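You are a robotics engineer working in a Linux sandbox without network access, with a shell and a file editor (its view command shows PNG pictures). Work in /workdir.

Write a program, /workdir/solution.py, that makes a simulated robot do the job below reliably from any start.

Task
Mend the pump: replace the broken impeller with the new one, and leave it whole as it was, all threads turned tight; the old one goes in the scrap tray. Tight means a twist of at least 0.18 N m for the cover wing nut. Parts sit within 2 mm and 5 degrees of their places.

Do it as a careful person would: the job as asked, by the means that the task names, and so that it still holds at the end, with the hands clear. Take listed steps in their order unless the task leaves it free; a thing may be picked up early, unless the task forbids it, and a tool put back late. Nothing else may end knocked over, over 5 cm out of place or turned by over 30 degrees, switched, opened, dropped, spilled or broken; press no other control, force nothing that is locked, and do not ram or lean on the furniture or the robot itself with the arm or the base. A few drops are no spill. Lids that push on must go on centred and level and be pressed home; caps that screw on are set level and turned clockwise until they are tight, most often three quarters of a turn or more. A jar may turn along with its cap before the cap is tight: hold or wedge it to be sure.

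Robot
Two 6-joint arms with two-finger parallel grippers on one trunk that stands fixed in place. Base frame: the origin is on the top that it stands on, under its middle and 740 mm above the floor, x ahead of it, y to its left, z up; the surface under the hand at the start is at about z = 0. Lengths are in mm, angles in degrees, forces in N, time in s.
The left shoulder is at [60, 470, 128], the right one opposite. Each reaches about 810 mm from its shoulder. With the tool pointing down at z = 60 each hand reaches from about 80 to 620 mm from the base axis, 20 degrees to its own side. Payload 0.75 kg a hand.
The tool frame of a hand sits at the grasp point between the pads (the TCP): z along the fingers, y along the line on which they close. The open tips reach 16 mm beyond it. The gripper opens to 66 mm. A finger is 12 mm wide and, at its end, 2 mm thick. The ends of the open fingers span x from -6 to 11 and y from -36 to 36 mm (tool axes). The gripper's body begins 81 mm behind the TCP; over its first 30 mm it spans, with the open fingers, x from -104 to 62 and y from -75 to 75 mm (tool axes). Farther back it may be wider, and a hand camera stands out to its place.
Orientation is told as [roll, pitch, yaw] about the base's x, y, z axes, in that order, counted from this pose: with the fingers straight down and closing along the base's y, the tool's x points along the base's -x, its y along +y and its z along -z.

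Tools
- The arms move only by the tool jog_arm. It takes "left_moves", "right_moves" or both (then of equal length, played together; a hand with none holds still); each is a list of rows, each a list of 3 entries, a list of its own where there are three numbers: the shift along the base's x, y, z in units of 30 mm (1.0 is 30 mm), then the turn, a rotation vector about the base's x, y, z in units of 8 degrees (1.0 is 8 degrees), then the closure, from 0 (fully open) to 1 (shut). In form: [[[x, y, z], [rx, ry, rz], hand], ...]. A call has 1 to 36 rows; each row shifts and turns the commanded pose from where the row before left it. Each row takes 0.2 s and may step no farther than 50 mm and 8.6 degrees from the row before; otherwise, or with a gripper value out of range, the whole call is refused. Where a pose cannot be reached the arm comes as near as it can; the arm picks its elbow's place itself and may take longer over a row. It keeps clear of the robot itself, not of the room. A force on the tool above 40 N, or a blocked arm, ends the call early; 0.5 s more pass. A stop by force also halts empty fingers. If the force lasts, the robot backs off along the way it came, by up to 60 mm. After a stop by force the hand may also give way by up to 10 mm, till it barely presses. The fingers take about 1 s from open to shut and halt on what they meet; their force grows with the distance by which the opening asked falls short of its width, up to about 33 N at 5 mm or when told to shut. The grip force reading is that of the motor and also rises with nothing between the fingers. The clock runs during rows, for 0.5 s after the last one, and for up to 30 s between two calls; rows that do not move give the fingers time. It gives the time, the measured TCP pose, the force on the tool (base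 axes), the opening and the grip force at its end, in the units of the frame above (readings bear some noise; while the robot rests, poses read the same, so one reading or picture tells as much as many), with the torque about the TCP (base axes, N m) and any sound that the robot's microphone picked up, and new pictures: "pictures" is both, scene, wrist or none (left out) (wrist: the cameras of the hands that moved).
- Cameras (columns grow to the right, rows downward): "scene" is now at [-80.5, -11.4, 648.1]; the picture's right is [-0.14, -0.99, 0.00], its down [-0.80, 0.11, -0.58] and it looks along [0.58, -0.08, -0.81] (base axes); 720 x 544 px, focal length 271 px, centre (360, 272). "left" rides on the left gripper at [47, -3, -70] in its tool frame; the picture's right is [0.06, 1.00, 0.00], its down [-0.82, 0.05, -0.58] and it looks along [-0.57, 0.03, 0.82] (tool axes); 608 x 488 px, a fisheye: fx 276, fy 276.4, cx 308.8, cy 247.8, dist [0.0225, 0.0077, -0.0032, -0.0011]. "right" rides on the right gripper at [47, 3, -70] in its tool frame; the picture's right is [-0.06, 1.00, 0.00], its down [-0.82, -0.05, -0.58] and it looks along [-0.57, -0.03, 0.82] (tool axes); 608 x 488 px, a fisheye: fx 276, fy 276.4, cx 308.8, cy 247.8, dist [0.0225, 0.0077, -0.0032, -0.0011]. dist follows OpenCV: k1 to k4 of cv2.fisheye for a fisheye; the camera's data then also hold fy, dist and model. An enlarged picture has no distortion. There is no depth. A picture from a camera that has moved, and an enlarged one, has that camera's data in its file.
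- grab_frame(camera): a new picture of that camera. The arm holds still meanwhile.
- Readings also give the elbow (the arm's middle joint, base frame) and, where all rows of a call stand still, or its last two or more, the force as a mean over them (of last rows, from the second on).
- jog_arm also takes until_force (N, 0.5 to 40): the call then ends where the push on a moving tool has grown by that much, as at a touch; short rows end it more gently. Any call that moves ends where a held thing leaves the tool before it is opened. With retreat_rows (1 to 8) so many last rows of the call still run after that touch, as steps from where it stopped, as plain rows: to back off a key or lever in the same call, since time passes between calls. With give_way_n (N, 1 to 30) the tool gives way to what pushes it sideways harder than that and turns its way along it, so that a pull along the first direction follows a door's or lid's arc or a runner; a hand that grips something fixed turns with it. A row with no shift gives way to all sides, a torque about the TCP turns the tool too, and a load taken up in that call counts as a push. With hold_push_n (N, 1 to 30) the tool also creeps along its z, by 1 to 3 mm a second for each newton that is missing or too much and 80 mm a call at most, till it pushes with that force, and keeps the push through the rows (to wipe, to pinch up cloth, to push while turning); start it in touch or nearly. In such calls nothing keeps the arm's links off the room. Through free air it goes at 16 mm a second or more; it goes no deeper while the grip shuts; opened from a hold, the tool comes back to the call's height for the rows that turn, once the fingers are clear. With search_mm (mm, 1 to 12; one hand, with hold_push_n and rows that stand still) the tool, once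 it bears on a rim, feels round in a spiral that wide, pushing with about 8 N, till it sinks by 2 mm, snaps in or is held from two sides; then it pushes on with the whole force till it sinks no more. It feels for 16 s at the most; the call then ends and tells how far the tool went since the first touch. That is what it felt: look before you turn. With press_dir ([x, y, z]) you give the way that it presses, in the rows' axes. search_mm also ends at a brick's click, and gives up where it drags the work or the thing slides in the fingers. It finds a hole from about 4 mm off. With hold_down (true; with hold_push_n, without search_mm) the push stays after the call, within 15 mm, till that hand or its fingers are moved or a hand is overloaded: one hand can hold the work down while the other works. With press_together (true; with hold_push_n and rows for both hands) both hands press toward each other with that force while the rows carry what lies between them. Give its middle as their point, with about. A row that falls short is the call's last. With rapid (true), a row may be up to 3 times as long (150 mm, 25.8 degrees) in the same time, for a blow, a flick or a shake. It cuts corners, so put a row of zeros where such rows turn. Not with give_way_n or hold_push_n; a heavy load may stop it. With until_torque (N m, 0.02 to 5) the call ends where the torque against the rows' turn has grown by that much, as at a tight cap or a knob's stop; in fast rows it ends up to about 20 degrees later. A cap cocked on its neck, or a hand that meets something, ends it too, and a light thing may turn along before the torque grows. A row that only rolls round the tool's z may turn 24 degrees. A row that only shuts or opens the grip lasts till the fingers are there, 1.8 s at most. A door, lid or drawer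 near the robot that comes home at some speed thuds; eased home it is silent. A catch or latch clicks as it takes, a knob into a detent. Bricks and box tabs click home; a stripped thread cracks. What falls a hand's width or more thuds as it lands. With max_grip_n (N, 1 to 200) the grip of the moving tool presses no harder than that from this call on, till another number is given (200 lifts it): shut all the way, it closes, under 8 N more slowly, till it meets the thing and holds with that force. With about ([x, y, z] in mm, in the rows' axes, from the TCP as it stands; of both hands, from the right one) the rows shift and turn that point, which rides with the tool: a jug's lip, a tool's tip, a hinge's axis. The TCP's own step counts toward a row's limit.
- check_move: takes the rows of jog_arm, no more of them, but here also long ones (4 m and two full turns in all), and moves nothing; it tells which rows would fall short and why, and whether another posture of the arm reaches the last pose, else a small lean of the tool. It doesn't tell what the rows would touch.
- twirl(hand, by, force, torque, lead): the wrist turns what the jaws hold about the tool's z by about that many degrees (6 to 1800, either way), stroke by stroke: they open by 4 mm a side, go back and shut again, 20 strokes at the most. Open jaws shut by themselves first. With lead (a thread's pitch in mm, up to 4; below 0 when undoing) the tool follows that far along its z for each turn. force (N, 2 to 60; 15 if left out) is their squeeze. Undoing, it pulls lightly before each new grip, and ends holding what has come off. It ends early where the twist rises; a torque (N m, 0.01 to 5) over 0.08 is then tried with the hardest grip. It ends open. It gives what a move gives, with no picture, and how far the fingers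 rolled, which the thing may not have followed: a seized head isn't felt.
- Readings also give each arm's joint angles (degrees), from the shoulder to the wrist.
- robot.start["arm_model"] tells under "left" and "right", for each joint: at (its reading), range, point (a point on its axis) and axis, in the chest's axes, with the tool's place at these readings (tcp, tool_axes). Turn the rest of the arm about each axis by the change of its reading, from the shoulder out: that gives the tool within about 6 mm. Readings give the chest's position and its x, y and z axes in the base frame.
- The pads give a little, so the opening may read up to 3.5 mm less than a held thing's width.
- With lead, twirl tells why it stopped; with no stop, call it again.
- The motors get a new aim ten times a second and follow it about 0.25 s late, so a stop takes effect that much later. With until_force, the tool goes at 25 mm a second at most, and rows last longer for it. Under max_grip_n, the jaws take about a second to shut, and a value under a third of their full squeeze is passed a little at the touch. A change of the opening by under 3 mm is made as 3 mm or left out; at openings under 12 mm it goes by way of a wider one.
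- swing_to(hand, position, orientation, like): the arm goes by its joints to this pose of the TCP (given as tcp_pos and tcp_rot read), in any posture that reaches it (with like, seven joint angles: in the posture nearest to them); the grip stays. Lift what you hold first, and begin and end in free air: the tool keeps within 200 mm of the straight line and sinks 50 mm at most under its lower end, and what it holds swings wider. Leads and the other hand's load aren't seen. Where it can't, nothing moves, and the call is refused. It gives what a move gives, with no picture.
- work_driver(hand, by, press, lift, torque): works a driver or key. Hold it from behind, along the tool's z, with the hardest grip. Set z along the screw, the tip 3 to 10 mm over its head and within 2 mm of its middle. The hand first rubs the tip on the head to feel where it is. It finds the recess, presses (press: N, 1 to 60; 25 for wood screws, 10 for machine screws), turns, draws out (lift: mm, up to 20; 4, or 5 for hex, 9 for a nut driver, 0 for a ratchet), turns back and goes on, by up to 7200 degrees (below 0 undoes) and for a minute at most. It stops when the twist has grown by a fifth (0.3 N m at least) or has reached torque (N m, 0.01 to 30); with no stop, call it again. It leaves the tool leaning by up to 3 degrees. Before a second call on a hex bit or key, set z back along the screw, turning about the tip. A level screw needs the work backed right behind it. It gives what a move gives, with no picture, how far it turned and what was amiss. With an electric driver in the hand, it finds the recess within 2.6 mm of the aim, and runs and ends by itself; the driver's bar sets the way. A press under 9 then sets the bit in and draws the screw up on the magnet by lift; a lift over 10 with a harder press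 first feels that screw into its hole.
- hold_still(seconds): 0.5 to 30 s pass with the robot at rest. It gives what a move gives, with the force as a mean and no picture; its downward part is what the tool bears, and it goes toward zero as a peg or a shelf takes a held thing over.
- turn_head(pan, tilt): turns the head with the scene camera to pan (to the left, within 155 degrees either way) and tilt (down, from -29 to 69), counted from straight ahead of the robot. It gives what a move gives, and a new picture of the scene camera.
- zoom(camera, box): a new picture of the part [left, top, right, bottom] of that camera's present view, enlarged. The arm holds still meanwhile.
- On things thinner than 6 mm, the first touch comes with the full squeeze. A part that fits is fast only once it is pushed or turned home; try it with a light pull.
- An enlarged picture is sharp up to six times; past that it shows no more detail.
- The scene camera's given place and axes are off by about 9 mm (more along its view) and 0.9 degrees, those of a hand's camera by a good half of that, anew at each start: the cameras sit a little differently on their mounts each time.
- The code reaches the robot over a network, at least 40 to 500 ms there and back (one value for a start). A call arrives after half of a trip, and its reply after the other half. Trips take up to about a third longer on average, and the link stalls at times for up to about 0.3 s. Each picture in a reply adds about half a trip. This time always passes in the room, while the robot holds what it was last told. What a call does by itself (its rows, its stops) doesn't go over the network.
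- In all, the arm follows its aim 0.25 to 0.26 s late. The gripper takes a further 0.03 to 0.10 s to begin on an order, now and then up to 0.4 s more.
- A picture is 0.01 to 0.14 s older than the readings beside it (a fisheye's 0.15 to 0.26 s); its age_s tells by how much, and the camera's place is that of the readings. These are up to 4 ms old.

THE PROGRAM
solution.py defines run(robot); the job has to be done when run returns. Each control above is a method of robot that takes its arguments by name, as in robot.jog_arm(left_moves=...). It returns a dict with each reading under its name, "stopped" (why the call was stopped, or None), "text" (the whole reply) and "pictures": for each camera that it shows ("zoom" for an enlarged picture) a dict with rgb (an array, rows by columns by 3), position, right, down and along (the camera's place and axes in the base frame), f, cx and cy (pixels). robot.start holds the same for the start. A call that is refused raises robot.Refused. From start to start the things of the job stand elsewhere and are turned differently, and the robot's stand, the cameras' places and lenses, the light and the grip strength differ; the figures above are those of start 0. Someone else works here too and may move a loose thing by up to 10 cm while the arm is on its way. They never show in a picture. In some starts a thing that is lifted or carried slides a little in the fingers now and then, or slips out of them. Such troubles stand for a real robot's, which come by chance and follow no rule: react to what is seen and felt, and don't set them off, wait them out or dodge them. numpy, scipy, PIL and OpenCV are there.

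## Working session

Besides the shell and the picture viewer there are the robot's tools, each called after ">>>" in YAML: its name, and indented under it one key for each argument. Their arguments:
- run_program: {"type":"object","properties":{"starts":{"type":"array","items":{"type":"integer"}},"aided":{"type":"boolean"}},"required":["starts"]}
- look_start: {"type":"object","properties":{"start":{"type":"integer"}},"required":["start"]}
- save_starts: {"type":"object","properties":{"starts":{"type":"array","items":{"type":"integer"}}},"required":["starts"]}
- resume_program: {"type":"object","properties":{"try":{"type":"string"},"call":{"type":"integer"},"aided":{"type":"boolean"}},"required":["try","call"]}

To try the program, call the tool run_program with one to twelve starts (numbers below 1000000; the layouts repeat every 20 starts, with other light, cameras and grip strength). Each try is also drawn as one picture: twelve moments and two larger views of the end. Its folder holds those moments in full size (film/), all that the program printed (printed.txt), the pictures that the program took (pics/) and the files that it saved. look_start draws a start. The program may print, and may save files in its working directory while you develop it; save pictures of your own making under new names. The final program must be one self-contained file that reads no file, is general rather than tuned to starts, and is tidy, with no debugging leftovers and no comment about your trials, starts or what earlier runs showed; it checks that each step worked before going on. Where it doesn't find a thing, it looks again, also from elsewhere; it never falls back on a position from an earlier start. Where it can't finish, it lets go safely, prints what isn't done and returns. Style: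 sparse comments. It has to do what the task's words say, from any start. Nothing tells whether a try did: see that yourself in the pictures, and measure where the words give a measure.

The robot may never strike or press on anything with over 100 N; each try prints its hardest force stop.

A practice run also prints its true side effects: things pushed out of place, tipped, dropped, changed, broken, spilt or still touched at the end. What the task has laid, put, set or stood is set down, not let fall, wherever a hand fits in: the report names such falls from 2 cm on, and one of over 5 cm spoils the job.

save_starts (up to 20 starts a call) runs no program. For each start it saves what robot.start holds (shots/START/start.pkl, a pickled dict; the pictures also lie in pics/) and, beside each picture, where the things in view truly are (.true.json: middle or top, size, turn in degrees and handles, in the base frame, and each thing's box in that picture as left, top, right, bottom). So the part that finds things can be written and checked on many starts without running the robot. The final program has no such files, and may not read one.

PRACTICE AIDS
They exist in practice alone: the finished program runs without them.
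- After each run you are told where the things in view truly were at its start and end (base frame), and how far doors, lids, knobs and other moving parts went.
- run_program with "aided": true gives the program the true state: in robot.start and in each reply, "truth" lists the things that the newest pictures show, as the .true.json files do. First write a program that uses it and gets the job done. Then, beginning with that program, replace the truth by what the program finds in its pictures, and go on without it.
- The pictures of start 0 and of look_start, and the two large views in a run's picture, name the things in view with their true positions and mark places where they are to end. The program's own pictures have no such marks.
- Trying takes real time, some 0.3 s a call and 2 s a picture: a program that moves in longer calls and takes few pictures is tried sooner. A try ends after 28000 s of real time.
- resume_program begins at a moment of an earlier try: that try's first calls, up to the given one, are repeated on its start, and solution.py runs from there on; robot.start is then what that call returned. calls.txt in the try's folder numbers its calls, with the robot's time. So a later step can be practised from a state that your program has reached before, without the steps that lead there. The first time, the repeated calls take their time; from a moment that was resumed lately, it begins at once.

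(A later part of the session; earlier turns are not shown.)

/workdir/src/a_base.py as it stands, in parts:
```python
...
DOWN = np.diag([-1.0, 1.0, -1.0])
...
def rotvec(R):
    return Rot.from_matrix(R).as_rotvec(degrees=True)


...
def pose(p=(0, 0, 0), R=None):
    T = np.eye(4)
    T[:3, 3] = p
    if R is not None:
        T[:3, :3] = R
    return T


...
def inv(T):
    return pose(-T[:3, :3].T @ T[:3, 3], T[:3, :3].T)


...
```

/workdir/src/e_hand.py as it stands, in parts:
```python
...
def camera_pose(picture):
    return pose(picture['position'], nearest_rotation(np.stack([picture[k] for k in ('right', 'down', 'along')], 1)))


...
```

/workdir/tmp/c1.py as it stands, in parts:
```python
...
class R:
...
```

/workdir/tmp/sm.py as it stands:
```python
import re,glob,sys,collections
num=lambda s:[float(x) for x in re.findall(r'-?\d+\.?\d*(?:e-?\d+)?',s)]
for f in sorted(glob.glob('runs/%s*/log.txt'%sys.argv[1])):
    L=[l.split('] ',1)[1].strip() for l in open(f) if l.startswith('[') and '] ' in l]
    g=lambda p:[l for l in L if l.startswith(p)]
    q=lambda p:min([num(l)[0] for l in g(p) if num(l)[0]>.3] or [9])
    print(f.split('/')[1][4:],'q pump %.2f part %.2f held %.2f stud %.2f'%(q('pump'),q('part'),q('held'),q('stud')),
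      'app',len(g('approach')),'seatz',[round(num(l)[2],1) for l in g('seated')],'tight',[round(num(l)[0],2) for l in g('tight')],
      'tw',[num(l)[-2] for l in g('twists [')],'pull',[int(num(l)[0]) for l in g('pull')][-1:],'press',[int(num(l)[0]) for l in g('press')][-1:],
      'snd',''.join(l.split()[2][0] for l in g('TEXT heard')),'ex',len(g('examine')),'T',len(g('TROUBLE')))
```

>>> run_program:
  starts: [76,79,80,81,82,83,84,85,86,87,97,117]

```text
start 76: the program ran to its end; ended at 1352 s after 1022 calls; force stops 0; side effects: none; picture: runs/043_start76/film.png
truly, at the start (base frame, mm): drain pump middle [292.0, -63.0, 59.0], turned -96.0 degrees; new impeller middle [328.0, -251.0, 16.0], turned -77.0 degrees; lint screen middle [283.0, -62.0, 112.0], turned -96.0 degrees; pump cover middle [283.0, -62.0, 125.0], turned -96.0 degrees; cover wing nut middle [289.0, -2.0, 120.0], turned -96.0 degrees; cover wing nut middle [277.0, -121.0, 120.0], turned -96.0 degrees; scrap tray top [256.0, 140.0, 4.0], turned -97.0 degrees; scrap tray middle [256.0, 140.0, 18.0], turned -97.0 degrees; drain pump leaflet middle [549.0, -3.0, 133.0], turned -89.0 degrees; blue parts tray middle [295.0, -311.0, 8.0], turned -77.0 degrees; yellow t-shirt middle [387.0, 436.0, 34.0], its own corners (two of the hem, then the upper outer ends) [[387.0, 367.0, 2.0], [387.0, 424.0, 1.0], [480.0, 465.0, 1.0], [305.0, 377.0, 5.0]], the middle of its top edge [392.0, 527.0, 2.0], 21% lying open
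truly, at the end (base frame, mm): drain pump middle [296.0, -52.0, 59.0], turned -96.0 degrees; lint screen middle [287.0, -51.0, 112.0], turned -100.0 degrees; pump cover middle [288.0, -52.0, 125.0], turned -95.0 degrees; cover wing nut middle [293.0, 8.0, 120.0], turned 50.0 degrees; cover wing nut middle [281.0, -111.0, 120.0], turned 12.0 degrees; broken impeller middle [256.0, 140.0, 16.0], turned -95.0 degrees; scrap tray top [256.0, 140.0, 4.0], turned -97.0 degrees; blue parts tray middle [295.0, -311.0, 8.0], turned -77.0 degrees; yellow t-shirt middle [387.0, 436.0, 34.0], its own corners (two of the hem, then the upper outer ends) [[387.0, 367.0, 2.0], [387.0, 424.0, 1.0], [480.0, 465.0, 1.0], [305.0, 377.0, 5.0]], the middle of its top edge [392.0, 527.0, 2.0], 21% lying open; scrap tray middle [256.0, 140.0, 18.0], turned -97.0 degrees
Trouble: the broken impeller is not where it was

start 79: the program ran to its end; ended at 4867 s after 1612 calls; force stops 0; side effects: none; picture: runs/043_start79/film.png
truly, at the start (base frame, mm): drain pump middle [242.0, 56.0, 59.0], turned -42.0 degrees; new impeller middle [380.0, -150.0, 16.0], turned -90.0 degrees; lint screen middle [236.0, 49.0, 112.0], turned -42.0 degrees; pump cover middle [236.0, 49.0, 125.0], turned -42.0 degrees; cover wing nut middle [192.0, 89.0, 120.0], turned -42.0 degrees; cover wing nut middle [281.0, 9.0, 120.0], turned -42.0 degrees; scrap tray top [310.0, 297.0, 4.0], turned -88.0 degrees; blue parts tray middle [335.0, -200.0, 8.0], turned -90.0 degrees; scrap tray middle [310.0, 297.0, 18.0], turned -88.0 degrees; drain pump leaflet middle [565.0, 130.0, 133.0], turned -88.0 degrees; yellow t-shirt middle [437.0, 536.0, 34.0], its own corners (two of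 the hem, then the upper outer ends) [[437.0, 467.0, 2.0], [437.0, 524.0, 1.0], [530.0, 565.0, 1.0], [355.0, 477.0, 5.0]], the middle of its top edge [442.0, 627.0, 2.0], 21% lying open
truly, at the end (base frame, mm): drain pump middle [241.0, 60.0, 59.0], turned -44.0 degrees; new impeller middle [380.0, -150.0, 16.0], turned -90.0 degrees; pump cover middle [235.0, 54.0, 125.0], turned -44.0 degrees; cover wing nut middle [209.0, 307.0, 10.0], turned -72.0 degrees; cover wing nut middle [191.0, 236.0, 10.0], turned -62.0 degrees; scrap tray top [310.0, 297.0, 4.0], turned -88.0 degrees; scrap tray middle [310.0, 297.0, 18.0], turned -88.0 degrees; blue parts tray middle [335.0, -200.0, 8.0], turned -90.0 degrees; yellow t-shirt middle [437.0, 536.0, 34.0], its own corners (two of the hem, then the upper outer ends) [[437.0, 467.0, 2.0], [437.0, 524.0, 1.0], [530.0, 565.0, 1.0], [355.0, 477.0, 5.0]], the middle of its top edge [442.0, 627.0, 2.0], 21% lying open; drain pump leaflet middle [565.0, 130.0, 133.0], turned -88.0 degrees
Trouble: stopped in row 5 (left hand): the held thing left the tool; the commanded pose is now the measured one
Trouble: the pump is not where it was
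Trouble: the pump is not where it was
Trouble: the pump is not where it was
Trouble: the pump is not where it was
Trouble: the pump is not where it was
Not done: take off the lint screen

start 80: the program ran to its end; ended at 1194 s after 879 calls; force stops 0; side effects: none; picture: runs/043_start80/film.png
truly, at the start (base frame, mm): drain pump middle [218.0, 43.0, 59.0], turned -105.0 degrees; new impeller middle [329.0, -200.0, 16.0], turned -96.0 degrees; pump cover middle [209.0, 45.0, 125.0], turned -105.0 degrees; cover wing nut middle [224.0, 103.0, 120.0], turned -105.0 degrees; cover wing nut middle [194.0, -13.0, 120.0], turned -105.0 degrees; scrap tray top [285.0, 231.0, 4.0], turned -78.0 degrees; scrap tray middle [285.0, 231.0, 18.0], turned -78.0 degrees; yellow t-shirt middle [387.0, 486.0, 34.0], its own corners (two of the hem, then the upper outer ends) [[387.0, 417.0, 2.0], [387.0, 474.0, 1.0], [480.0, 515.0, 1.0], [305.0, 427.0, 5.0]], the middle of its top edge [392.0, 577.0, 2.0], 21% lying open; drain pump leaflet middle [527.0, 18.0, 133.0], turned -89.0 degrees; blue parts tray middle [279.0, -246.0, 8.0], turned -96.0 degrees
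truly, at the end (base frame, mm): drain pump middle [229.0, 46.0, 59.0], turned -105.0 degrees; lint screen middle [220.0, 48.0, 112.0], turned 77.0 degrees; pump cover middle [220.0, 47.0, 125.0], turned -105.0 degrees; cover wing nut middle [235.0, 106.0, 120.0], turned 82.0 degrees; cover wing nut middle [205.0, -10.0, 120.0], turned 46.0 degrees; broken impeller middle [286.0, 231.0, 16.0], turned -76.0 degrees; scrap tray top [286.0, 231.0, 4.0], turned -78.0 degrees; scrap tray middle [286.0, 231.0, 18.0], turned -78.0 degrees; blue parts tray middle [279.0, -246.0, 8.0], turned -96.0 degrees; yellow t-shirt middle [387.0, 486.0, 34.0], its own corners (two of the hem, then the upper outer ends) [[387.0, 417.0, 2.0], [387.0, 474.0, 1.0], [480.0, 515.0, 1.0], [305.0, 427.0, 5.0]], the middle of its top edge [392.0, 577.0, 2.0], 21% lying open; drain pump leaflet middle [527.0, 18.0, 133.0], turned -89.0 degrees

start 81: the program ran to its end; ended at 1347 s after 959 calls; force stops 0; side effects: none; picture: runs/043_start81/film.png
truly, at the start (base frame, mm): drain pump middle [392.0, -24.0, 59.0], turned -71.0 degrees; new impeller middle [379.0, -243.0, 16.0], turned -81.0 degrees; pump cover middle [383.0, -27.0, 125.0], turned -71.0 degrees; cover wing nut middle [364.0, 30.0, 120.0], turned -71.0 degrees; cover wing nut middle [403.0, -83.0, 120.0], turned -71.0 degrees; scrap tray top [316.0, 185.0, 4.0], turned -89.0 degrees; scrap tray middle [316.0, 185.0, 18.0], turned -89.0 degrees; blue parts tray middle [342.0, -299.0, 8.0], turned -81.0 degrees; drain pump leaflet middle [599.0, -52.0, 133.0], turned -91.0 degrees; yellow t-shirt middle [437.0, 436.0, 34.0], its own corners (two of the hem, then the upper outer ends) [[437.0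, 367.0, 2.0], [437.0, 424.0, 1.0], [530.0, 465.0, 1.0], [355.0, 377.0, 5.0]], the middle of its top edge [442.0, 527.0, 2.0], 21% lying open
truly, at the end (base frame, mm): drain pump middle [392.0, -19.0, 59.0], turned -70.0 degrees; lint screen middle [383.0, -22.0, 112.0], turned -70.0 degrees; pump cover middle [383.0, -21.0, 125.0], turned -70.0 degrees; cover wing nut middle [362.0, 34.0, 120.0], turned 110.0 degrees; cover wing nut middle [404.0, -78.0, 120.0], turned -13.0 degrees; broken impeller middle [318.0, 186.0, 16.0], turned -25.0 degrees; scrap tray top [319.0, 186.0, 4.0], turned -90.0 degrees; blue parts tray middle [342.0, -299.0, 8.0], turned -81.0 degrees; yellow t-shirt middle [437.0, 436.0, 34.0], its own corners (two of the hem, then the upper outer ends) [[437.0, 367.0, 2.0], [437.0, 424.0, 1.0], [530.0, 465.0, 1.0], [355.0, 377.0, 5.0]], the middle of its top edge [442.0, 527.0, 2.0], 21% lying open; scrap tray middle [319.0, 186.0, 18.0], turned -90.0 degrees
Trouble: the cover does not sit in its place

start 82: the program ran to its end; ended at 1357 s after 1020 calls; force stops 0; side effects: none; picture: runs/043_start82/film.png
truly, at the start (base frame, mm): drain pump middle [272.0, -22.0, 59.0], turned -136.0 degrees; new impeller middle [363.0, -252.0, 16.0], turned -86.0 degrees; lint screen middle [266.0, -16.0, 112.0], turned -136.0 degrees; pump cover middle [266.0, -16.0, 125.0], turned -136.0 degrees; cover wing nut middle [309.0, 26.0, 120.0], turned -136.0 degrees; cover wing nut middle [223.0, -57.0, 120.0], turned -136.0 degrees; scrap tray top [327.0, 195.0, 4.0], turned -90.0 degrees; scrap tray middle [327.0, 195.0, 18.0], turned -90.0 degrees; drain pump leaflet middle [572.0, 45.0, 133.0], turned -92.0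 degrees; blue parts tray middle [322.0, -305.0, 8.0], turned -86.0 degrees; yellow t-shirt middle [436.0, 437.0, 34.0], its own corners (two of the hem, then the upper outer ends) [[437.0, 368.0, 2.0], [437.0, 424.0, 1.0], [530.0, 465.0, 1.0], [355.0, 378.0, 5.0]], the middle of its top edge [442.0, 528.0, 2.0], 21% lying open
truly, at the end (base frame, mm): drain pump middle [273.0, 8.0, 59.0], turned -131.0 degrees; lint screen middle [265.0, 14.0, 112.0], turned -133.0 degrees; pump cover middle [267.0, 13.0, 125.0], turned -131.0 degrees; cover wing nut middle [305.0, 59.0, 120.0], turned 120.0 degrees; cover wing nut middle [227.0, -32.0, 120.0], turned 58.0 degrees; broken impeller middle [328.0, 194.0, 16.0], turned -114.0 degrees; scrap tray top [327.0, 195.0, 4.0], turned -90.0 degrees; blue parts tray middle [322.0, -305.0, 8.0], turned -86.0 degrees; yellow t-shirt middle [436.0, 437.0, 34.0], its own corners (two of the hem, then the upper outer ends) [[437.0, 368.0, 2.0], [437.0, 424.0, 1.0], [530.0, 465.0, 1.0], [355.0, 378.0, 5.0]], the middle of its top edge [442.0, 528.0, 2.0], 21% lying open; scrap tray middle [327.0, 195.0, 18.0], turned -90.0 degrees

start 83: the program ran to its end; ended at 1294 s after 968 calls; force stops 0; side effects: none; picture: runs/043_start83/film.png
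truly, at the start (base frame, mm): drain pump middle [276.0, -11.0, 59.0], turned -95.0 degrees; new impeller middle [369.0, -256.0, 16.0], turned -89.0 degrees; lint screen middle [267.0, -10.0, 112.0], turned -95.0 degrees; pump cover middle [267.0, -10.0, 125.0], turned -95.0 degrees; cover wing nut middle [272.0, 49.0, 120.0], turned -95.0 degrees; cover wing nut middle [262.0, -70.0, 120.0], turned -95.0 degrees; scrap tray top [324.0, 196.0, 4.0], turned -95.0 degrees; scrap tray middle [324.0, 196.0, 18.0], turned -95.0 degrees; drain pump leaflet middle [576.0, -41.0, 133.0], turned -94.0 degrees; blue parts tray middle [325.0, -307.0, 8.0], turned -89.0 degrees; yellow t-shirt middle [436.0, 437.0, 34.0], its own corners (two of the hem, then the upper outer ends) [[437.0, 368.0, 2.0], [437.0, 424.0, 1.0], [530.0, 465.0, 1.0], [355.0, 378.0, 5.0]], the middle of its top edge [442.0, 528.0, 2.0], 21% lying open
truly, at the end (base frame, mm): drain pump middle [276.0, -9.0, 59.0], turned -96.0 degrees; lint screen middle [267.0, -8.0, 112.0], turned -93.0 degrees; pump cover middle [267.0, -7.0, 125.0], turned -96.0 degrees; cover wing nut middle [274.0, 51.0, 120.0], turned 13.0 degrees; cover wing nut middle [260.0, -68.0, 120.0], turned 39.0 degrees; broken impeller middle [324.0, 194.0, 16.0], turned -68.0 degrees; scrap tray top [324.0, 196.0, 4.0], turned -95.0 degrees; blue parts tray middle [325.0, -307.0, 8.0], turned -89.0 degrees; scrap tray middle [324.0, 196.0, 18.0], turned -95.0 degrees; yellow t-shirt middle [436.0, 437.0, 34.0], its own corners (two of the hem, then the upper outer ends) [[437.0, 368.0, 2.0], [437.0, 424.0, 1.0], [530.0, 465.0, 1.0], [355.0, 378.0, 5.0]], the middle of its top edge [442.0, 528.0, 2.0], 21% lying open
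Trouble: the cover does not sit in its place

start 84: the program ran to its end; ended at 1485 s after 1132 calls; force stops 0; side effects: none; picture: runs/043_start84/film.png
truly, at the start (base frame, mm): drain pump middle [300.0, -35.0, 59.0], turned -99.0 degrees; new impeller middle [370.0, -256.0, 16.0], turned -83.0 degrees; lint screen middle [291.0, -34.0, 112.0], turned -99.0 degrees; pump cover middle [291.0, -34.0, 125.0], turned -99.0 degrees; cover wing nut middle [301.0, 25.0, 120.0], turned -99.0 degrees; cover wing nut middle [282.0, -93.0, 120.0], turned -99.0 degrees; scrap tray top [337.0, 193.0, 4.0], turned -100.0 degrees; scrap tray middle [337.0, 193.0, 18.0], turned -100.0 degrees; blue parts tray middle [332.0, -311.0, 8.0], turned -83.0 degrees; drain pump leaflet middle [573.0, 62.0, 133.0], turned -94.0 degrees; yellow t-shirt middle [437.0, 436.0, 34.0], its own corners (two of the hem, then the upper outer ends) [[437.0, 367.0, 2.0], [437.0, 424.0, 1.0], [530.0, 465.0, 1.0], [355.0, 377.0, 5.0]], the middle of its top edge [442.0, 527.0, 2.0], 21% lying open
truly, at the end (base frame, mm): drain pump middle [307.0, -15.0, 59.0], turned -88.0 degrees; lint screen middle [297.0, -15.0, 112.0], turned -92.0 degrees; pump cover middle [298.0, -16.0, 125.0], turned 91.0 degrees; cover wing nut middle [296.0, 44.0, 120.0], turned 105.0 degrees; cover wing nut middle [300.0, -76.0, 120.0], turned -2.0 degrees; broken impeller middle [336.0, 192.0, 16.0], turned -68.0 degrees; scrap tray top [337.0, 193.0, 4.0], turned -100.0 degrees; blue parts tray middle [332.0, -311.0, 8.0], turned -83.0 degrees; yellow t-shirt middle [437.0, 436.0, 34.0], its own corners (two of the hem, then the upper outer ends) [[437.0, 367.0, 2.0], [437.0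, 424.0, 1.0], [530.0, 465.0, 1.0], [355.0, 377.0, 5.0]], the middle of its top edge [442.0, 527.0, 2.0], 21% lying open; scrap tray middle [337.0, 193.0, 18.0], turned -100.0 degrees
Trouble: the right arm is held back
Trouble: something lies under the cover
Trouble: the lint screen lay askew in the fingers
Trouble: the lint screen lay askew in the fingers
Trouble: the lint screen does not sit in its place

start 85: the program ran to its end; ended at 1492 s after 963 calls; force stops 0; side effects: pump nut is still touched; picture: runs/043_start85/film.png
truly, at the start (base frame, mm): drain pump middle [347.0, 42.0, 59.0], turned -97.0 degrees; new impeller middle [395.0, -167.0, 16.0], turned -93.0 degrees; lint screen middle [338.0, 43.0, 112.0], turned -97.0 degrees; pump cover middle [338.0, 43.0, 125.0], turned -97.0 degrees; cover wing nut middle [345.0, 103.0, 120.0], turned -97.0 degrees; cover wing nut middle [331.0, -16.0, 120.0], turned -97.0 degrees; scrap tray top [340.0, 240.0, 4.0], turned -104.0 degrees; scrap tray middle [340.0, 240.0, 18.0], turned -104.0 degrees; yellow t-shirt middle [436.0, 487.0, 34.0], its own corners (two of the hem, then the upper outer ends) [[437.0, 418.0, 2.0], [437.0, 474.0, 1.0], [530.0, 515.0, 1.0], [355.0, 428.0, 5.0]], the middle of its top edge [442.0, 578.0, 2.0], 21% lying open; blue parts tray middle [348.0, -215.0, 8.0], turned -93.0 degrees; drain pump leaflet middle [591.0, 1.0, 133.0], turned -90.0 degrees
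truly, at the end (base frame, mm): drain pump middle [349.0, 51.0, 59.0], turned -91.0 degrees; lint screen middle [340.0, 51.0, 112.0], turned -89.0 degrees; pump cover middle [340.0, 50.0, 125.0], turned -90.0 degrees; cover wing nut middle [45.0, 153.0, 10.0], turned -94.0 degrees; cover wing nut middle [195.0, -195.0, 13.0], turned -95.0 degrees; broken impeller middle [338.0, 238.0, 16.0], turned -74.0 degrees; scrap tray top [340.0, 240.0, 4.0], turned -104.0 degrees; blue parts tray middle [349.0, -215.0, 8.0], turned -93.0 degrees; scrap tray middle [340.0, 240.0, 18.0], turned -104.0 degrees; yellow t-shirt middle [436.0, 487.0, 34.0], its own corners (two of the hem, then the upper outer ends) [[437.0, 418.0, 2.0], [437.0, 474.0, 1.0], [530.0, 515.0, 1.0], [355.0, 428.0, 5.0]], the middle of its top edge [442.0, 578.0, 2.0], 21% lying open; drain pump leaflet middle [591.0, 1.0, 133.0], turned -90.0 degrees
Trouble: the wing nut lay askew in the fingers
Trouble: the wing nut lay askew in the fingers
Trouble: something lies under the wing nut
Trouble: something lies under the wing nut
Trouble: something lies under the wing nut
Not done: fit the wing nut
Trouble: something lies under the wing nut
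Trouble: something lies under the wing nut
Trouble: something lies under the wing nut

start 86: the program ran to its end; ended at 1321 s after 1070 calls; force stops 0; side effects: none; picture: runs/043_start86/film.png
truly, at the start (base frame, mm): drain pump middle [334.0, -55.0, 59.0], turned -109.0 degrees; new impeller middle [325.0, -250.0, 16.0], turned -90.0 degrees; lint screen middle [325.0, -52.0, 112.0], turned -109.0 degrees; pump cover middle [325.0, -52.0, 125.0], turned -109.0 degrees; cover wing nut middle [345.0, 4.0, 120.0], turned -109.0 degrees; cover wing nut middle [306.0, -109.0, 120.0], turned -109.0 degrees; scrap tray top [308.0, 183.0, 4.0], turned -119.0 degrees; scrap tray middle [308.0, 183.0, 18.0], turned -119.0 degrees; blue parts tray middle [280.0, -300.0, 8.0], turned -90.0 degrees; drain pump leaflet middle [545.0, -89.0, 133.0], turned -88.0 degrees; yellow t-shirt middle [387.0, 436.0, 34.0], its own corners (two of the hem, then the upper outer ends) [[387.0, 367.0, 2.0], [387.0, 424.0, 1.0], [480.0, 465.0, 1.0], [305.0, 377.0, 5.0]], the middle of its top edge [392.0, 527.0, 2.0], 21% lying open
truly, at the end (base frame, mm): drain pump middle [382.0, -37.0, 59.0], turned -113.0 degrees; lint screen middle [374.0, -33.0, 112.0], turned -110.0 degrees; pump cover middle [373.0, -33.0, 125.0], turned -113.0 degrees; cover wing nut middle [397.0, 22.0, 120.0], turned 9.0 degrees; cover wing nut middle [350.0, -89.0, 120.0], turned 6.0 degrees; broken impeller middle [311.0, 182.0, 16.0], turned -72.0 degrees; scrap tray top [308.0, 183.0, 4.0], turned -119.0 degrees; blue parts tray middle [280.0, -300.0, 8.0], turned -90.0 degrees; yellow t-shirt middle [387.0, 436.0, 34.0], its own corners (two of the hem, then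 the upper outer ends) [[387.0, 367.0, 2.0], [387.0, 424.0, 1.0], [480.0, 465.0, 1.0], [305.0, 377.0, 5.0]], the middle of its top edge [392.0, 527.0, 2.0], 21% lying open; scrap tray middle [308.0, 183.0, 18.0], turned -119.0 degrees; drain pump leaflet middle [557.0, -91.0, 133.0], turned -90.0 degrees
Trouble: the wing nut is not to be seen on its stud
Trouble: the wing nut is not to be seen on its stud
Trouble: the wing nut is not to be seen on its stud

start 87: the program ran to its end; ended at 1105 s after 888 calls; force stops 0; side effects: none; picture: runs/043_start87/film.png
truly, at the start (base frame, mm): drain pump middle [208.0, 17.0, 59.0], turned -147.0 degrees; new impeller middle [291.0, -206.0, 16.0], turned -73.0 degrees; lint screen middle [203.0, 25.0, 112.0], turned -147.0 degrees; pump cover middle [203.0, 25.0, 125.0], turned -147.0 degrees; cover wing nut middle [253.0, 58.0, 120.0], turned -147.0 degrees; cover wing nut middle [153.0, -9.0, 120.0], turned -147.0 degrees; scrap tray top [253.0, 241.0, 4.0], turned -121.0 degrees; scrap tray middle [253.0, 241.0, 18.0], turned -121.0 degrees; drain pump leaflet middle [502.0, 107.0, 133.0], turned -90.0 degrees; yellow t-shirt middle [336.0, 487.0, 34.0], its own corners (two of the hem, then the upper outer ends) [[337.0, 418.0, 2.0], [337.0, 474.0, 1.0], [430.0, 515.0, 1.0], [255.0, 427.0, 5.0]], the middle of its top edge [342.0, 578.0, 2.0], 21% lying open; blue parts tray middle [263.0, -267.0, 8.0], turned -73.0 degrees
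truly, at the end (base frame, mm): drain pump middle [209.0, 16.0, 59.0], turned -140.0 degrees; lint screen middle [203.0, 24.0, 112.0], turned -137.0 degrees; pump cover middle [203.0, 22.0, 125.0], turned -140.0 degrees; cover wing nut middle [249.0, 62.0, 120.0], turned 109.0 degrees; cover wing nut middle [157.0, -15.0, 120.0], turned 63.0 degrees; broken impeller middle [255.0, 239.0, 16.0], turned -121.0 degrees; scrap tray top [253.0, 241.0, 4.0], turned -121.0 degrees; scrap tray middle [253.0, 241.0, 18.0], turned -121.0 degrees; blue parts tray middle [263.0, -267.0, 8.0], turned -73.0 degrees; yellow t-shirt middle [336.0, 487.0, 34.0], its own corners (two of the hem, then the upper outer ends) [[337.0, 418.0, 2.0], [337.0, 474.0, 1.0], [430.0, 515.0, 1.0], [255.0, 427.0, 5.0]], the middle of its top edge [342.0, 578.0, 2.0], 21% lying open; drain pump leaflet middle [502.0, 107.0, 133.0], turned -90.0 degrees

start 97: the program ran to its end; ended at 1205 s after 940 calls; force stops 0; side effects: none; picture: runs/043_start97/film.png
truly, at the start (base frame, mm): drain pump middle [351.0, -12.0, 59.0], turned -88.0 degrees; new impeller middle [389.0, -238.0, 16.0], turned -91.0 degrees; lint screen middle [342.0, -12.0, 112.0], turned -88.0 degrees; pump cover middle [342.0, -12.0, 125.0], turned -88.0 degrees; cover wing nut middle [340.0, 48.0, 120.0], turned -88.0 degrees; cover wing nut middle [344.0, -72.0, 120.0], turned -88.0 degrees; scrap tray top [332.0, 186.0, 4.0], turned -60.0 degrees; scrap tray middle [332.0, 186.0, 18.0], turned -60.0 degrees; blue parts tray middle [343.0, -288.0, 8.0], turned -91.0 degrees; drain pump leaflet middle [576.0, -109.0, 133.0], turned -89.0 degrees; yellow t-shirt middle [436.0, 437.0,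 34.0], its own corners (two of the hem, then the upper outer ends) [[437.0, 368.0, 2.0], [437.0, 424.0, 1.0], [530.0, 465.0, 1.0], [355.0, 378.0, 5.0]], the middle of its top edge [442.0, 528.0, 2.0], 21% lying open
truly, at the end (base frame, mm): drain pump middle [358.0, -24.0, 59.0], turned -107.0 degrees; lint screen middle [349.0, -21.0, 112.0], turned -106.0 degrees; pump cover middle [349.0, -21.0, 125.0], turned -106.0 degrees; cover wing nut middle [366.0, 36.0, 120.0], turned 60.0 degrees; cover wing nut middle [332.0, -79.0, 120.0], turned -19.0 degrees; broken impeller middle [334.0, 183.0, 16.0], turned -56.0 degrees; scrap tray top [332.0, 186.0, 4.0], turned -60.0 degrees; blue parts tray middle [343.0, -288.0, 8.0], turned -91.0 degrees; yellow t-shirt middle [436.0, 437.0, 34.0], its own corners (two of the hem, then the upper outer ends) [[437.0, 368.0, 2.0], [437.0, 424.0, 1.0], [530.0, 465.0, 1.0], [355.0, 378.0, 5.0]], the middle of its top edge [442.0, 528.0, 2.0], 21% lying open; scrap tray middle [332.0, 186.0, 18.0], turned -60.0 degrees; drain pump leaflet middle [576.0, -109.0, 133.0], turned -89.0 degrees

start 117: the program ran to its end; ended at 1577 s after 1149 calls; force stops 0; side effects: none; picture: runs/043_start117/film.png
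truly, at the start (base frame, mm): drain pump middle [351.0, -12.0, 59.0], turned -88.0 degrees; new impeller middle [389.0, -238.0, 16.0], turned -91.0 degrees; lint screen middle [342.0, -12.0, 112.0], turned -88.0 degrees; pump cover middle [342.0, -12.0, 125.0], turned -88.0 degrees; cover wing nut middle [340.0, 48.0, 120.0], turned -88.0 degrees; cover wing nut middle [344.0, -72.0, 120.0], turned -88.0 degrees; scrap tray top [332.0, 186.0, 4.0], turned -60.0 degrees; drain pump leaflet middle [576.0, -109.0, 133.0], turned -89.0 degrees; blue parts tray middle [343.0, -288.0, 8.0], turned -91.0 degrees; scrap tray middle [332.0, 186.0, 18.0], turned -60.0 degrees
truly, at the end (base frame, mm): drain pump middle [365.0, -30.0, 59.0], turned -109.0 degrees; lint screen middle [357.0, -27.0, 112.0], turned -107.0 degrees; pump cover middle [356.0, -26.0, 125.0], turned -109.0 degrees; cover wing nut middle [376.0, 30.0, 120.0], turned -88.0 degrees; cover wing nut middle [338.0, -84.0, 120.0], turned -15.0 degrees; broken impeller middle [334.0, 184.0, 16.0], turned -64.0 degrees; scrap tray top [332.0, 186.0, 4.0], turned -60.0 degrees; blue parts tray middle [343.0, -288.0, 8.0], turned -91.0 degrees; yellow t-shirt middle [436.0, 437.0, 34.0], its own corners (two of the hem, then the upper outer ends) [[437.0, 368.0, 2.0], [437.0, 424.0, 1.0], [530.0, 465.0, 1.0], [355.0, 378.0, 5.0]], the middle of its top edge [442.0, 528.0, 2.0], 21% lying open; scrap tray middle [332.0, 186.0, 18.0], turned -60.0 degrees; drain pump leaflet middle [576.0, -109.0, 133.0], turned -89.0 degrees
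Trouble: the broken impeller is not where it was
Trouble: the lint screen does not sit in its place
Trouble: the lint screen does not sit in its place
```

```bash
cd /workdir; python3 tmp/sm.py 043; cat > tmp/t2.py <<'E'
import re,glob,sys,numpy as np
np.set_printoptions(suppress=True,precision=2,linewidth=200)
num=lambda s:[float(x) for x in re.findall(r'-?\d+\.?\d*(?:e-?\d+)?',s)]
for f in sorted(glob.glob('runs/%s*/log.txt'%sys.argv[1])):
    C=np.array([num(l.split('crept')[1]) for l in open(f) if 'crept' in l])
    print(f[5:17],len(C),'mean',C.mean(0),'sd',C.std(0),'max',np.abs(C).max(0))
E
python3 tmp/t2.py 043
```

```text
start117 q pump 0.66 part 0.65 held 0.78 stud 0.89 app 10 seatz [0.7, 0.9, -0.4, -0.6, -0.4, -0.6, -0.2, -0.4] tight [-0.36, -0.02] tw [0.48, 0.4] pull [13] press [14] snd ps ex 4 T 3
start76 q pump 0.69 part 0.78 held 0.69 stud 0.87 app 7 seatz [0.8, 0.7, -0.3, -0.1] tight [-0.01, -0.02] tw [0.38, 0.36] pull [9] press [14] snd ps ex 67 T 1
start79 q pump 0.43 part 0.80 held 0.81 stud 9.00 app 0 seatz [] tight [] tw [] pull [] press [] snd  ex 1178 T 6
start80 q pump 0.74 part 0.78 held 0.75 stud 0.88 app 6 seatz [0.9, 0.8, -0.5, -0.1] tight [-0.05, -0.02] tw [0.44, 0.37] pull [13] press [14] snd ps ex 3 T 0
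start81 q pump 0.66 part 0.76 held 0.66 stud 0.89 app 7 seatz [1.8, -0.1, -0.8, -0.7, -0.1, -0.3] tight [0.02, -0.01] tw [0.41, 0.35] pull [9] press [10] snd ps ex 3 T 1
start82 q pump 0.65 part 0.80 held 0.81 stud 0.78 app 12 seatz [0.8, 0.5, -0.4, 0.2] tight [0.01, -0.06] tw [0.42, 0.39] pull [13] press [10] snd ps ex 3 T 0
start83 q pump 0.67 part 0.61 held 0.72 stud 0.91 app 8 seatz [0.6, 0.6, -0.3, -0.5, -0.6, 0.1] tight [-0.13, -0.06] tw [0.39, 0.39] pull [13] press [18] snd ps ex 5 T 1
start84 q pump 0.68 part 0.67 held 0.36 stud 0.89 app 12 seatz [0.8, 0.4, -0.7, -0.7, -0.2, -1.0] tight [-0.01, 0.01] tw [0.39, 0.38] pull [9] press [10] snd ps ex 5 T 5
start85 q pump 0.62 part 0.53 held 0.75 stud 0.89 app 9 seatz [0.7, 0.3, -0.3, -1.0] tight [] tw [] pull [13] press [14] snd ps ex 61 T 8
start86 q pump 0.64 part 0.31 held 0.82 stud 0.86 app 7 seatz [1.0, 0.5, -0.4, -0.2] tight [-0.09, -0.31] tw [0.39, 0.41] pull [9] press [22] snd ps ex 3 T 3
start87 q pump 0.68 part 0.86 held 0.80 stud 0.89 app 6 seatz [1.3, 0.6, 0.2, 1.2] tight [-0.01, -0.01] tw [0.35, 0.38] pull [9] press [18] snd ps ex 4 T 0
start97 q pump 0.69 part 0.84 held 0.78 stud 0.89 app 6 seatz [0.9, 0.6, -0.2, -0.1] tight [-0.03, -0.18] tw [0.4, 0.41] pull [9] press [10] snd ps ex 3 T 0
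043_start117 160 mean [-0.22 -0.11  0.13  0.01 -0.03  0.01] sd [1.07 0.99 0.41 0.06 0.05 0.08] max [2.45 2.72 1.36 0.31 0.18 0.43]
043_start76/ 138 mean [ 0.49 -0.03  0.07  0.   -0.06 -0.03] sd [0.98 0.85 0.43 0.08 0.07 0.08] max [2.44 2.55 1.65 0.22 0.23 0.41]
043_start79/ 385 mean [ 0.08  0.22  0.02 -0.02 -0.02 -0.01] sd [0.5  0.9  0.19 0.04 0.04 0.04] max [2.78 3.32 1.22 0.23 0.22 0.53]
043_start80/ 128 mean [ 0.37  0.3  -0.01  0.05 -0.01 -0.02] sd [0.66 1.4  0.44 0.06 0.05 0.08] max [2.03 2.54 2.1  0.21 0.21 0.31]
043_start81/ 137 mean [ 0.19 -0.07  0.08  0.08 -0.01  0.01] sd [0.85 1.15 0.6  0.1  0.08 0.06] max [2.73 2.45 3.09 0.54 0.21 0.34]
043_start82/ 149 mean [-0.03  0.45 -0.04 -0.    0.03 -0.03] sd [1.37 0.91 0.31 0.04 0.04 0.08] max [3.34 2.62 1.08 0.28 0.21 0.43]
043_start83/ 139 mean [-0.3   0.06  0.   -0.12  0.02 -0.02] sd [0.79 1.48 0.42 0.12 0.1  0.08] max [2.81 3.36 2.24 0.34 0.19 0.39]
043_start84/ 161 mean [ 0.28 -0.24 -0.01 -0.01 -0.01 -0.01] sd [0.87 1.45 0.37 0.05 0.04 0.09] max [2.78 3.73 1.33 0.26 0.3  0.48]
043_start85/ 134 mean [-0.28  0.23  0.19  0.02  0.03 -0.03] sd [1.4  0.91 0.56 0.06 0.05 0.09] max [2.76 2.69 3.62 0.38 0.19 0.41]
043_start86/ 146 mean [ 0.37 -0.18 -0.07  0.03 -0.03 -0.03] sd [1.45 1.38 0.45 0.06 0.05 0.08] max [3.7  2.9  3.41 0.27 0.14 0.43]
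043_start87/ 128 mean [ 0.35 -0.05  0.03  0.04  0.   -0.  ] sd [1.05 0.81 0.44 0.07 0.05 0.08] max [2.62 1.82 2.48 0.3  0.2  0.46]
043_start97/ 128 mean [-0.37  0.06  0.32 -0.01  0.04 -0.02] sd [0.79 1.57 0.4  0.07 0.07 0.06] max [2.54 3.24 2.29 0.24 0.19 0.32]
```

```bash
cd /workdir && grep -h "approach\|seated" runs/043_*/log.txt | grep "cover\|lint" | cut -d' ' -f3- | sed -E 's/([0-9]\.[0-9]{2})[0-9]+/\1/g; s/ +/ /g; s/\[ /[/g; s/ \]/]/g' | cut -c1-110
```

```text
approach lint screen 1 0.98 1 [0.33 -0.43 0.83 -0.3 0.24 -0.44] [-8.5 -13.5 -1.8]
seated lint screen [-1.65 0.34 -0.37 -0.25 -0.05 4.92] 4.91
seated lint screen [-1.68 0.35 -0.6 -0.18 -0.06 4.93] 4.92
approach lint screen 2 0.83 2 [0.63 -0.44 2.12 -0.33 0.2 0.42] [-6.3 -12.2 -0.4]
seated lint screen [-1.22 0. -0.38 -0.17 0.07 4.88] 4.88
seated lint screen [-1.22 0.01 -0.6 -0.09 0.07 4.87] 4.87
approach lint screen 3 0.49 2 [0.66 -0.39 0.58 -0.52 0.52 -0.05] [-8.4 -14.4 -3.5]
seated lint screen [-2.22 -0.3 -0.21 -0. 0.35 0.] 0.00
approach cover 1 0.81 3 [0.02 -0.31 7.53 -0.53 0.33 -0.06] [-10.2 -16. -6.]
seated cover [-1. 0.39 -0.36 -0.17 -0.02 -0.09] -0.08
approach lint screen 1 0.82 3 [-0.45 0.29 3.83 0.16 0.19 0.28] [-4. -4.1 4.7]
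seated lint screen [-0.2 0.91 -0.29 -0.02 0.13 0.07] 0.07
approach cover 1 0.71 1 [-0.27 -0.05 6.76 -0.72 0.39 0.07] [-4. -7. -1.9]
seated cover [-0.24 -0.23 -0.15 -0.11 -0. 0.13] 0.12
approach lint screen 1 0.77 4 [-0.63 0.87 1.55 -0.58 0.3 -0.18] [-5.2 -16.6 -2.3]
seated lint screen [-1.07 0.29 -0.48 0.16 0.2 -179.41] 0.59
approach cover 1 0.89 0 [-0.06 -0.2 8.76 0.43 0.18 -0.01] [-1.9 4.8 -0.4]
seated cover [-0.02 0.13 -0.06 0.05 -0.12 -0.07] -0.06
approach lint screen 1 0.94 9 [0.09 0.05 4.16 0.06 -0.07 0.03] [-3.9 -5. 3.1]
seated lint screen [0.03 0.48 -0.79 0.04 -0.43 -0.27] -0.26
approach cover 1 0.68 13 [0.01 0.89 9.14 -0.35 0.27 0.13] [-1.4 -2.4 1.8]
seated cover [0.56 -0.77 -0.71 0.27 0.06 -22.54] -22.53
seated cover [0.43 -0.4 -0.14 0.26 0.06 -22.72] -22.71
approach cover 2 0.97 8 [-0.14 -0.18 4.84 -0.79 0.37 0.09] [-11.8 -17.2 -6.9]
seated cover [-0.69 0.51 -0.28 0.21 0.08 0.14] 0.13
approach lint screen 1 0.77 5 [-0.19 -0.14 1.01 -0.58 0.3 0.53] [-1.6 -3.4 1.2]
seated lint screen [0.65 -0.73 -0.44 0.36 -0.27 -0.05] -0.04
approach cover 1 0.72 0 [0.29 0.01 13.09 -0.09 -0.04 -0.04] [-1.1 -2. 9.2]
approach cover 2 0.56 0 [-0.13 -0.04 12.95 -0.28 0.06 0.04] [-3.7 -10.1 3.]
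approach cover 3 0.45 0 [0.02 -0.19 10.19 -0.38 0.15 -0.01] [-0.6 -1.8 1.7]
seated cover [0.52 -0.73 0.17 -0.01 0.06 0.06] 0.06
approach lint screen 1 0.64 3 [0.27 0.58 2.99 -0.44 0.27 0.33] [-2.3 -6. 4.7]
approach lint screen 2 0.84 1 [0.06 -0.93 1.45 -0.59 0.27 -0.66] [-1.4 -4.3 3.5]
seated lint screen [-1.52 0.46 -0.26 -0.23 -0.1 0.14] 0.13
approach cover 1 0.55 2 [0.16 -0.22 6.99 -0.96 0.1 -0.08] [-2.8 -5.3 -0.8]
seated cover [-1.32 -0.59 -0.45 -0.26 -0.07 148.22] -31.78
seated cover [-1.3 -0.56 -0.61 -0.38 -0.06 148.41] -31.59
approach cover 2 1.46 9 [0.41 -0.08 8.38 -0.86 0.09 -0.21] [0.2 -0.3 3.2]
seated cover [0.26 -0.48 0.11 -0.1 0.11 -0.32] -0.32
approach lint screen 1 0.27 4 [-0.61 0.68 2.79 -0.18 -0.13 0.08] [-6.8 -9.6 7.7]
approach lint screen 2 0.31 2 [-0.41 0.44 2.78 -0.12 -0. 0.06] [-5.7 -10.7 8.3]
approach lint screen 3 0.92 4 [0.1 -0.08 2.68 -0.5 0.11 0.07] [-5.9 -10.6 6.8]
approach lint screen 4 1.02 5 [-1.26 1.17 2.93 0.12 0.21 0.06] [-4.1 -5.4 9.2]
approach lint screen 5 0.72 6 [-0.74 0.46 2.09 -0.69 0.06 -0.33] [-7.5 -11.1 4.5]
seated lint screen [-0.32 -0.29 -0.68 -0.02 0.84 5.7] 5.69
seated lint screen [-0.37 -0.32 -0.74 -0.03 0.79 5.73] 5.72
approach lint screen 6 1.7 12 [-0.61 0.58 3.88 -0.58 0.02 0.13] [-5.1 -8.2 3.5]
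approach lint screen 7 0.82 3 [-1.02 0.98 4.41 0.02 -0.14 -0.02] [-1. 0.5 5.7]
seated lint screen [0.57 -0.57 -0.24 0.03 0.5 0.18] 0.17
approach cover 1 0.62 0 [-0.22 0.34 7.87 0.48 0.24 -0.05] [-8.6 16.4 -5.3]
seated cover [-0.2 0.15 -1.04 0.45 0.09 179.82] -0.18
approach lint screen 1 1.68 12 [-0.12 0.48 4.37 -0.01 0.15 -0.65] [-1.8 5.1 5.9]
seated lint screen [-0.21 0.28 -0.31 -0.18 0.43 1.77] 1.76
approach cover 1 1.01 6 [0.4 0.43 8.75 0.8 0.43 -0.15] [-4.9 8.8 -2.6]
seated cover [0.86 0.11 -0.96 0.19 -0.16 0.06] 0.05
approach lint screen 1 0.96 2 [0.03 0.61 5.13 0.37 0.02 -0.02] [-4.8 -9. 2.]
seated lint screen [0.04 0.72 -0.36 0.06 -0.19 -1.02] -1.01
approach cover 1 1.15 3 [-0.04 0.32 11.66 0.1 -0.06 -0.14] [-6.3 -7.5 3.5]
seated cover [0.76 -0.99 -0.23 -0.02 -0.11 -0.21] -0.21
approach lint screen 1 0.89 1 [-1.17 -0.21 1.47 0.5 0.33 -0.19] [-2.1 6. 1.7]
seated lint screen [-0.62 0.09 0.19 -0.14 -0.01 0.18] 0.17
approach cover 1 0.89 2 [-0.05 0.15 7.64 0.68 0.24 0.07] [-2.9 7.4 -1.2]
seated cover [-0.62 -0.19 1.25 0.12 0.06 -0.33] -0.33
approach lint screen 1 0.85 0 [-0.36 -0.82 0.77 -0.6 0.4 0.08] [-5.4 -7.7 -0.6]
seated lint screen [1.38 0.26 -0.22 0.04 0. 0.3] 0.29
approach cover 1 1.06 4 [-0.65 -0.78 7.29 -0.78 0.6 0.02] [-5.9 -10. -1.3]
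seated cover [-0.9 0.53 -0.09 0.17 -0.01 0.03] 0.02
```

```bash
cd /workdir && grep "crept\|STEP" runs/043_start86/log.txt | head -48 | sed -E 's/([0-9]\.[0-9]{2})[0-9]+/\1/g; s/ +/ /g; s/\[ /[/g; s/ \]/]/g' | cut -c1-110; python3 - <<'E'
import sys;sys.path.insert(0,'tmp')
from c1 import *
for k in (0,1,2,5):
    s=R(k).start
    for side in ('left','right'):
        T=pose(s[side+'_tcp_pos'],Rot.from_euler('xyz',s[side+'_tcp_rot'],degrees=True).as_matrix()@DOWN)
        M=inv(T)@camera_pose(s['pictures'][side]);print(k,side,M[:3,3],rotvec(M[:3,:3]))
E
```

```text
[0 0] STEP 0 find the pump, the new impeller and the scrap tray wall 0
[12 21] crept [0.58 1.84 -0.44 0.06 -0.01 -0.07]
[14 23] crept [2.56 2.04 -0.32 0.11 -0.01 -0.06]
[16 26] crept [3.7 0.49 -0.3 0.04 -0.04 -0.02]
[18 28] crept [1.78 1.92 -0.57 0.08 -0.05 -0.05]
[20 31] crept [-0.17 1. -0.44 0.01 0.03 -0.05]
[22 33] crept [-0.05 -0.02 0.46 -0. -0.02 0.01]
[24 35] crept [1.41 -1.81 -0.26 0.09 -0.03 -0.03]
[26 37] crept [0.9 -0.6 -0.58 -0.02 0. -0.05]
[29 53] crept [-1.38 -0.14 -0.04 0.01 -0.07 0.01]
[31 56] crept [0.03 -0.16 0.06 0.01 0.01 -0.05]
[33 58] crept [1.44 -0.97 0.39 0.07 0.01 -0.01]
[35 61] crept [-0.29 -0.03 -0.01 0.02 -0.02 -0.09]
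[37 63] crept [-1.3 -1.08 -0.03 0.01 -0.04 -0.04]
[39 65] crept [-1.2 -2.13 0.12 0.08 -0.09 -0.04]
[41 67] crept [0.1 -2.75 -0.24 0.12 -0.04 -0.02]
[43 69] crept [-0.66 -2.9 -0.53 0.06 -0.08 -0.16]
[43 69] STEP 1 take off the wing nut wall 160
[47 86] crept [1.85 2.43 -0.4 0.04 0. -0.05]
[48 86] crept [0. -0. 0. 0. 0. -0.]
[63 104] crept [2.87 1.84 -0.48 0.08 -0.06 -0.05]
[71 116] crept [3.21 2.13 -0.37 0.08 -0.03 -0.03]
[81 130] crept [2.81 1.9 -0.51 0.07 -0.07 -0.22]
[89 136] crept [2.98 2.18 -0.39 0.1 0.01 -0.07]
[90 136] crept [0.08 0.03 -0.3 0.03 0.02 0.01]
[101 153] crept [2.88 2. -0.21 0.09 -0.05 -0.05]
[111 167] crept [3.29 2.27 -0. 0.1 -0.07 -0.05]
[119 178] crept [3.08 2.12 -0.69 0.14 -0.09 -0.29]
[128 190] crept [3.53 0.81 -0.07 0.04 -0.01 -0.43]
[135 196] crept [3.64 0.66 0.04 0.05 -0.09 -0.07]
[136 196] crept [-0.09 -0.11 0.09 -0.02 -0.01 -0.01]
[148 213] crept [2.97 1.85 -0.1 0.08 -0.05 -0.04]
[161 230] crept [2.79 2.02 -0.2 0.07 -0.07 -0.14]
[170 237] crept [2.82 1.98 -0.2 0.08 -0.06 -0.05]
[171 237] crept [-0. -0.12 0.01 -0.02 -0. -0.01]
[184 256] crept [2.81 2.28 -0.12 0.09 -0.02 -0.09]
[196 271] crept [2.97 2.12 -0.33 0.07 -0.01 -0.17]
[208 287] crept [2.71 1.78 0.04 0.06 -0.03 -0.05]
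[218 301] crept [2.75 2.13 -0.2 0.08 -0.02 -0.06]
[231 316] crept [2.57 2.26 -0.41 0.08 -0.05 -0.05]
[243 333] crept [2.86 2.48 -0.12 0.08 -0.05 -0.03]
[256 348] crept [2.71 1.87 -0.05 0.06 -0.06 -0.]
[269 366] crept [0.42 1.98 -0.28 0.09 0. -0.05]
[276 372] crept [0.55 2.21 0.7 0.11 0.01 -0.05]
[276 372] STEP 2 take off the wing nut wall 836
[280 380] crept [-1.57 -0.72 -0.37 0.01 -0.07 -0.07]
[281 380] crept [-0.13 -0.03 -0.33 -0.03 0.02 0.01]
[294 395] crept [0.79 0.04 -0.05 0.06 0.04 -0.04]
0 left [ 47.74  -1.85 -70.41] [-28.21 -26.43  83.67]
0 right [ 46.69   3.42 -70.42] [-26.95 -28.54  90.21]
1 left [ 47.59  -1.58 -70.49] [-28.13 -26.4   83.64]
1 right [ 46.38   2.72 -70.22] [-26.96 -28.49  90.17]
2 left [ 47.29  -4.18 -70.51] [-28.14 -26.42  83.68]
2 right [ 48.51   3.07 -70.41] [-26.85 -28.48  90.24]
5 left [ 48.16  -2.39 -70.37] [-28.07 -26.31  83.6 ]
5 right [ 46.75   3.33 -70.29] [-26.82 -28.39  90.26]
```

```bash
cd /workdir && ./lg 043_start79 3 4 "trim |crept|examine" | head -60; ./lg 043_start79 3 3 "trim |crept" | grep examine | awk '$0~/0\.[5-9][0-9]* \[/' | head
```

```text
[352 534] STEP 3 take off the cover wall 1170
[355 540] pump 0.77 [-3.24 -4.46 -0.17 0.19 -0.13 -3.79]
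[357 544] settled 1 [0.48 0.89 -1.8 0.42 0.19 0.04]
[361 548] settled 1 [0.23 -0.58 -0.29 0.05 0.02 -0.05]
[363 550] grip cover 30.9 [-0.14 0.51 0.47 -0.07 -0.03 0.05] 1
[367 554] STOPPED jog_arm stopped in row 5 (left hand): the held thing left the tool; the commanded pose is now the measured one
[367 554] TROUBLE stopped in row 5 (left hand): the held thing left the tool; the commanded pose is now the measured one
[627 1154] STEP 4 take off the lint screen wall 2524
[630 1194] pump 0.43 [-0.26 0.84 -0.11 0.04 -0.18 -0.33]
[630 1194] TROUBLE the pump is not where it was
[701 1472] pump 0.46 [0.2 -0.18 -0.14 0.05 -0.15 -0.04]
[701 1472] TROUBLE the pump is not where it was
[969 2470] pump 0.21 [0.02 0.71 -2.23 -0.78 -0.81 -0.47]
[969 2470] TROUBLE the pump is not where it was
[1313 3717] TEXT right hand out of reach, approached as far as the arm can: row 13 (row 13: the arm would meet the robot's body; short by 4.0 mm and 0.0 degrees) None
[1314 3717] pump 0.44 [-11.36 4.03 0.27 -0.65 -0.24 7.62]
[1314 3717] TROUBLE the pump is not where it was
[1611 4862] pump 0.15 [-0.96 0.76 -1.5 -0.06 0.45 1.62]
[1611 4862] TROUBLE the pump is not where it was
[1612 4867] END wall 9656
[619 1154] examine cover [-40. 100. 2.] 0.52 [-94.89 59.92 2.11] 97 True
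[621 1154] examine cover [-40. 0. 2.] 0.6 [-38.75 -31.17 -3.09] 1 True
```

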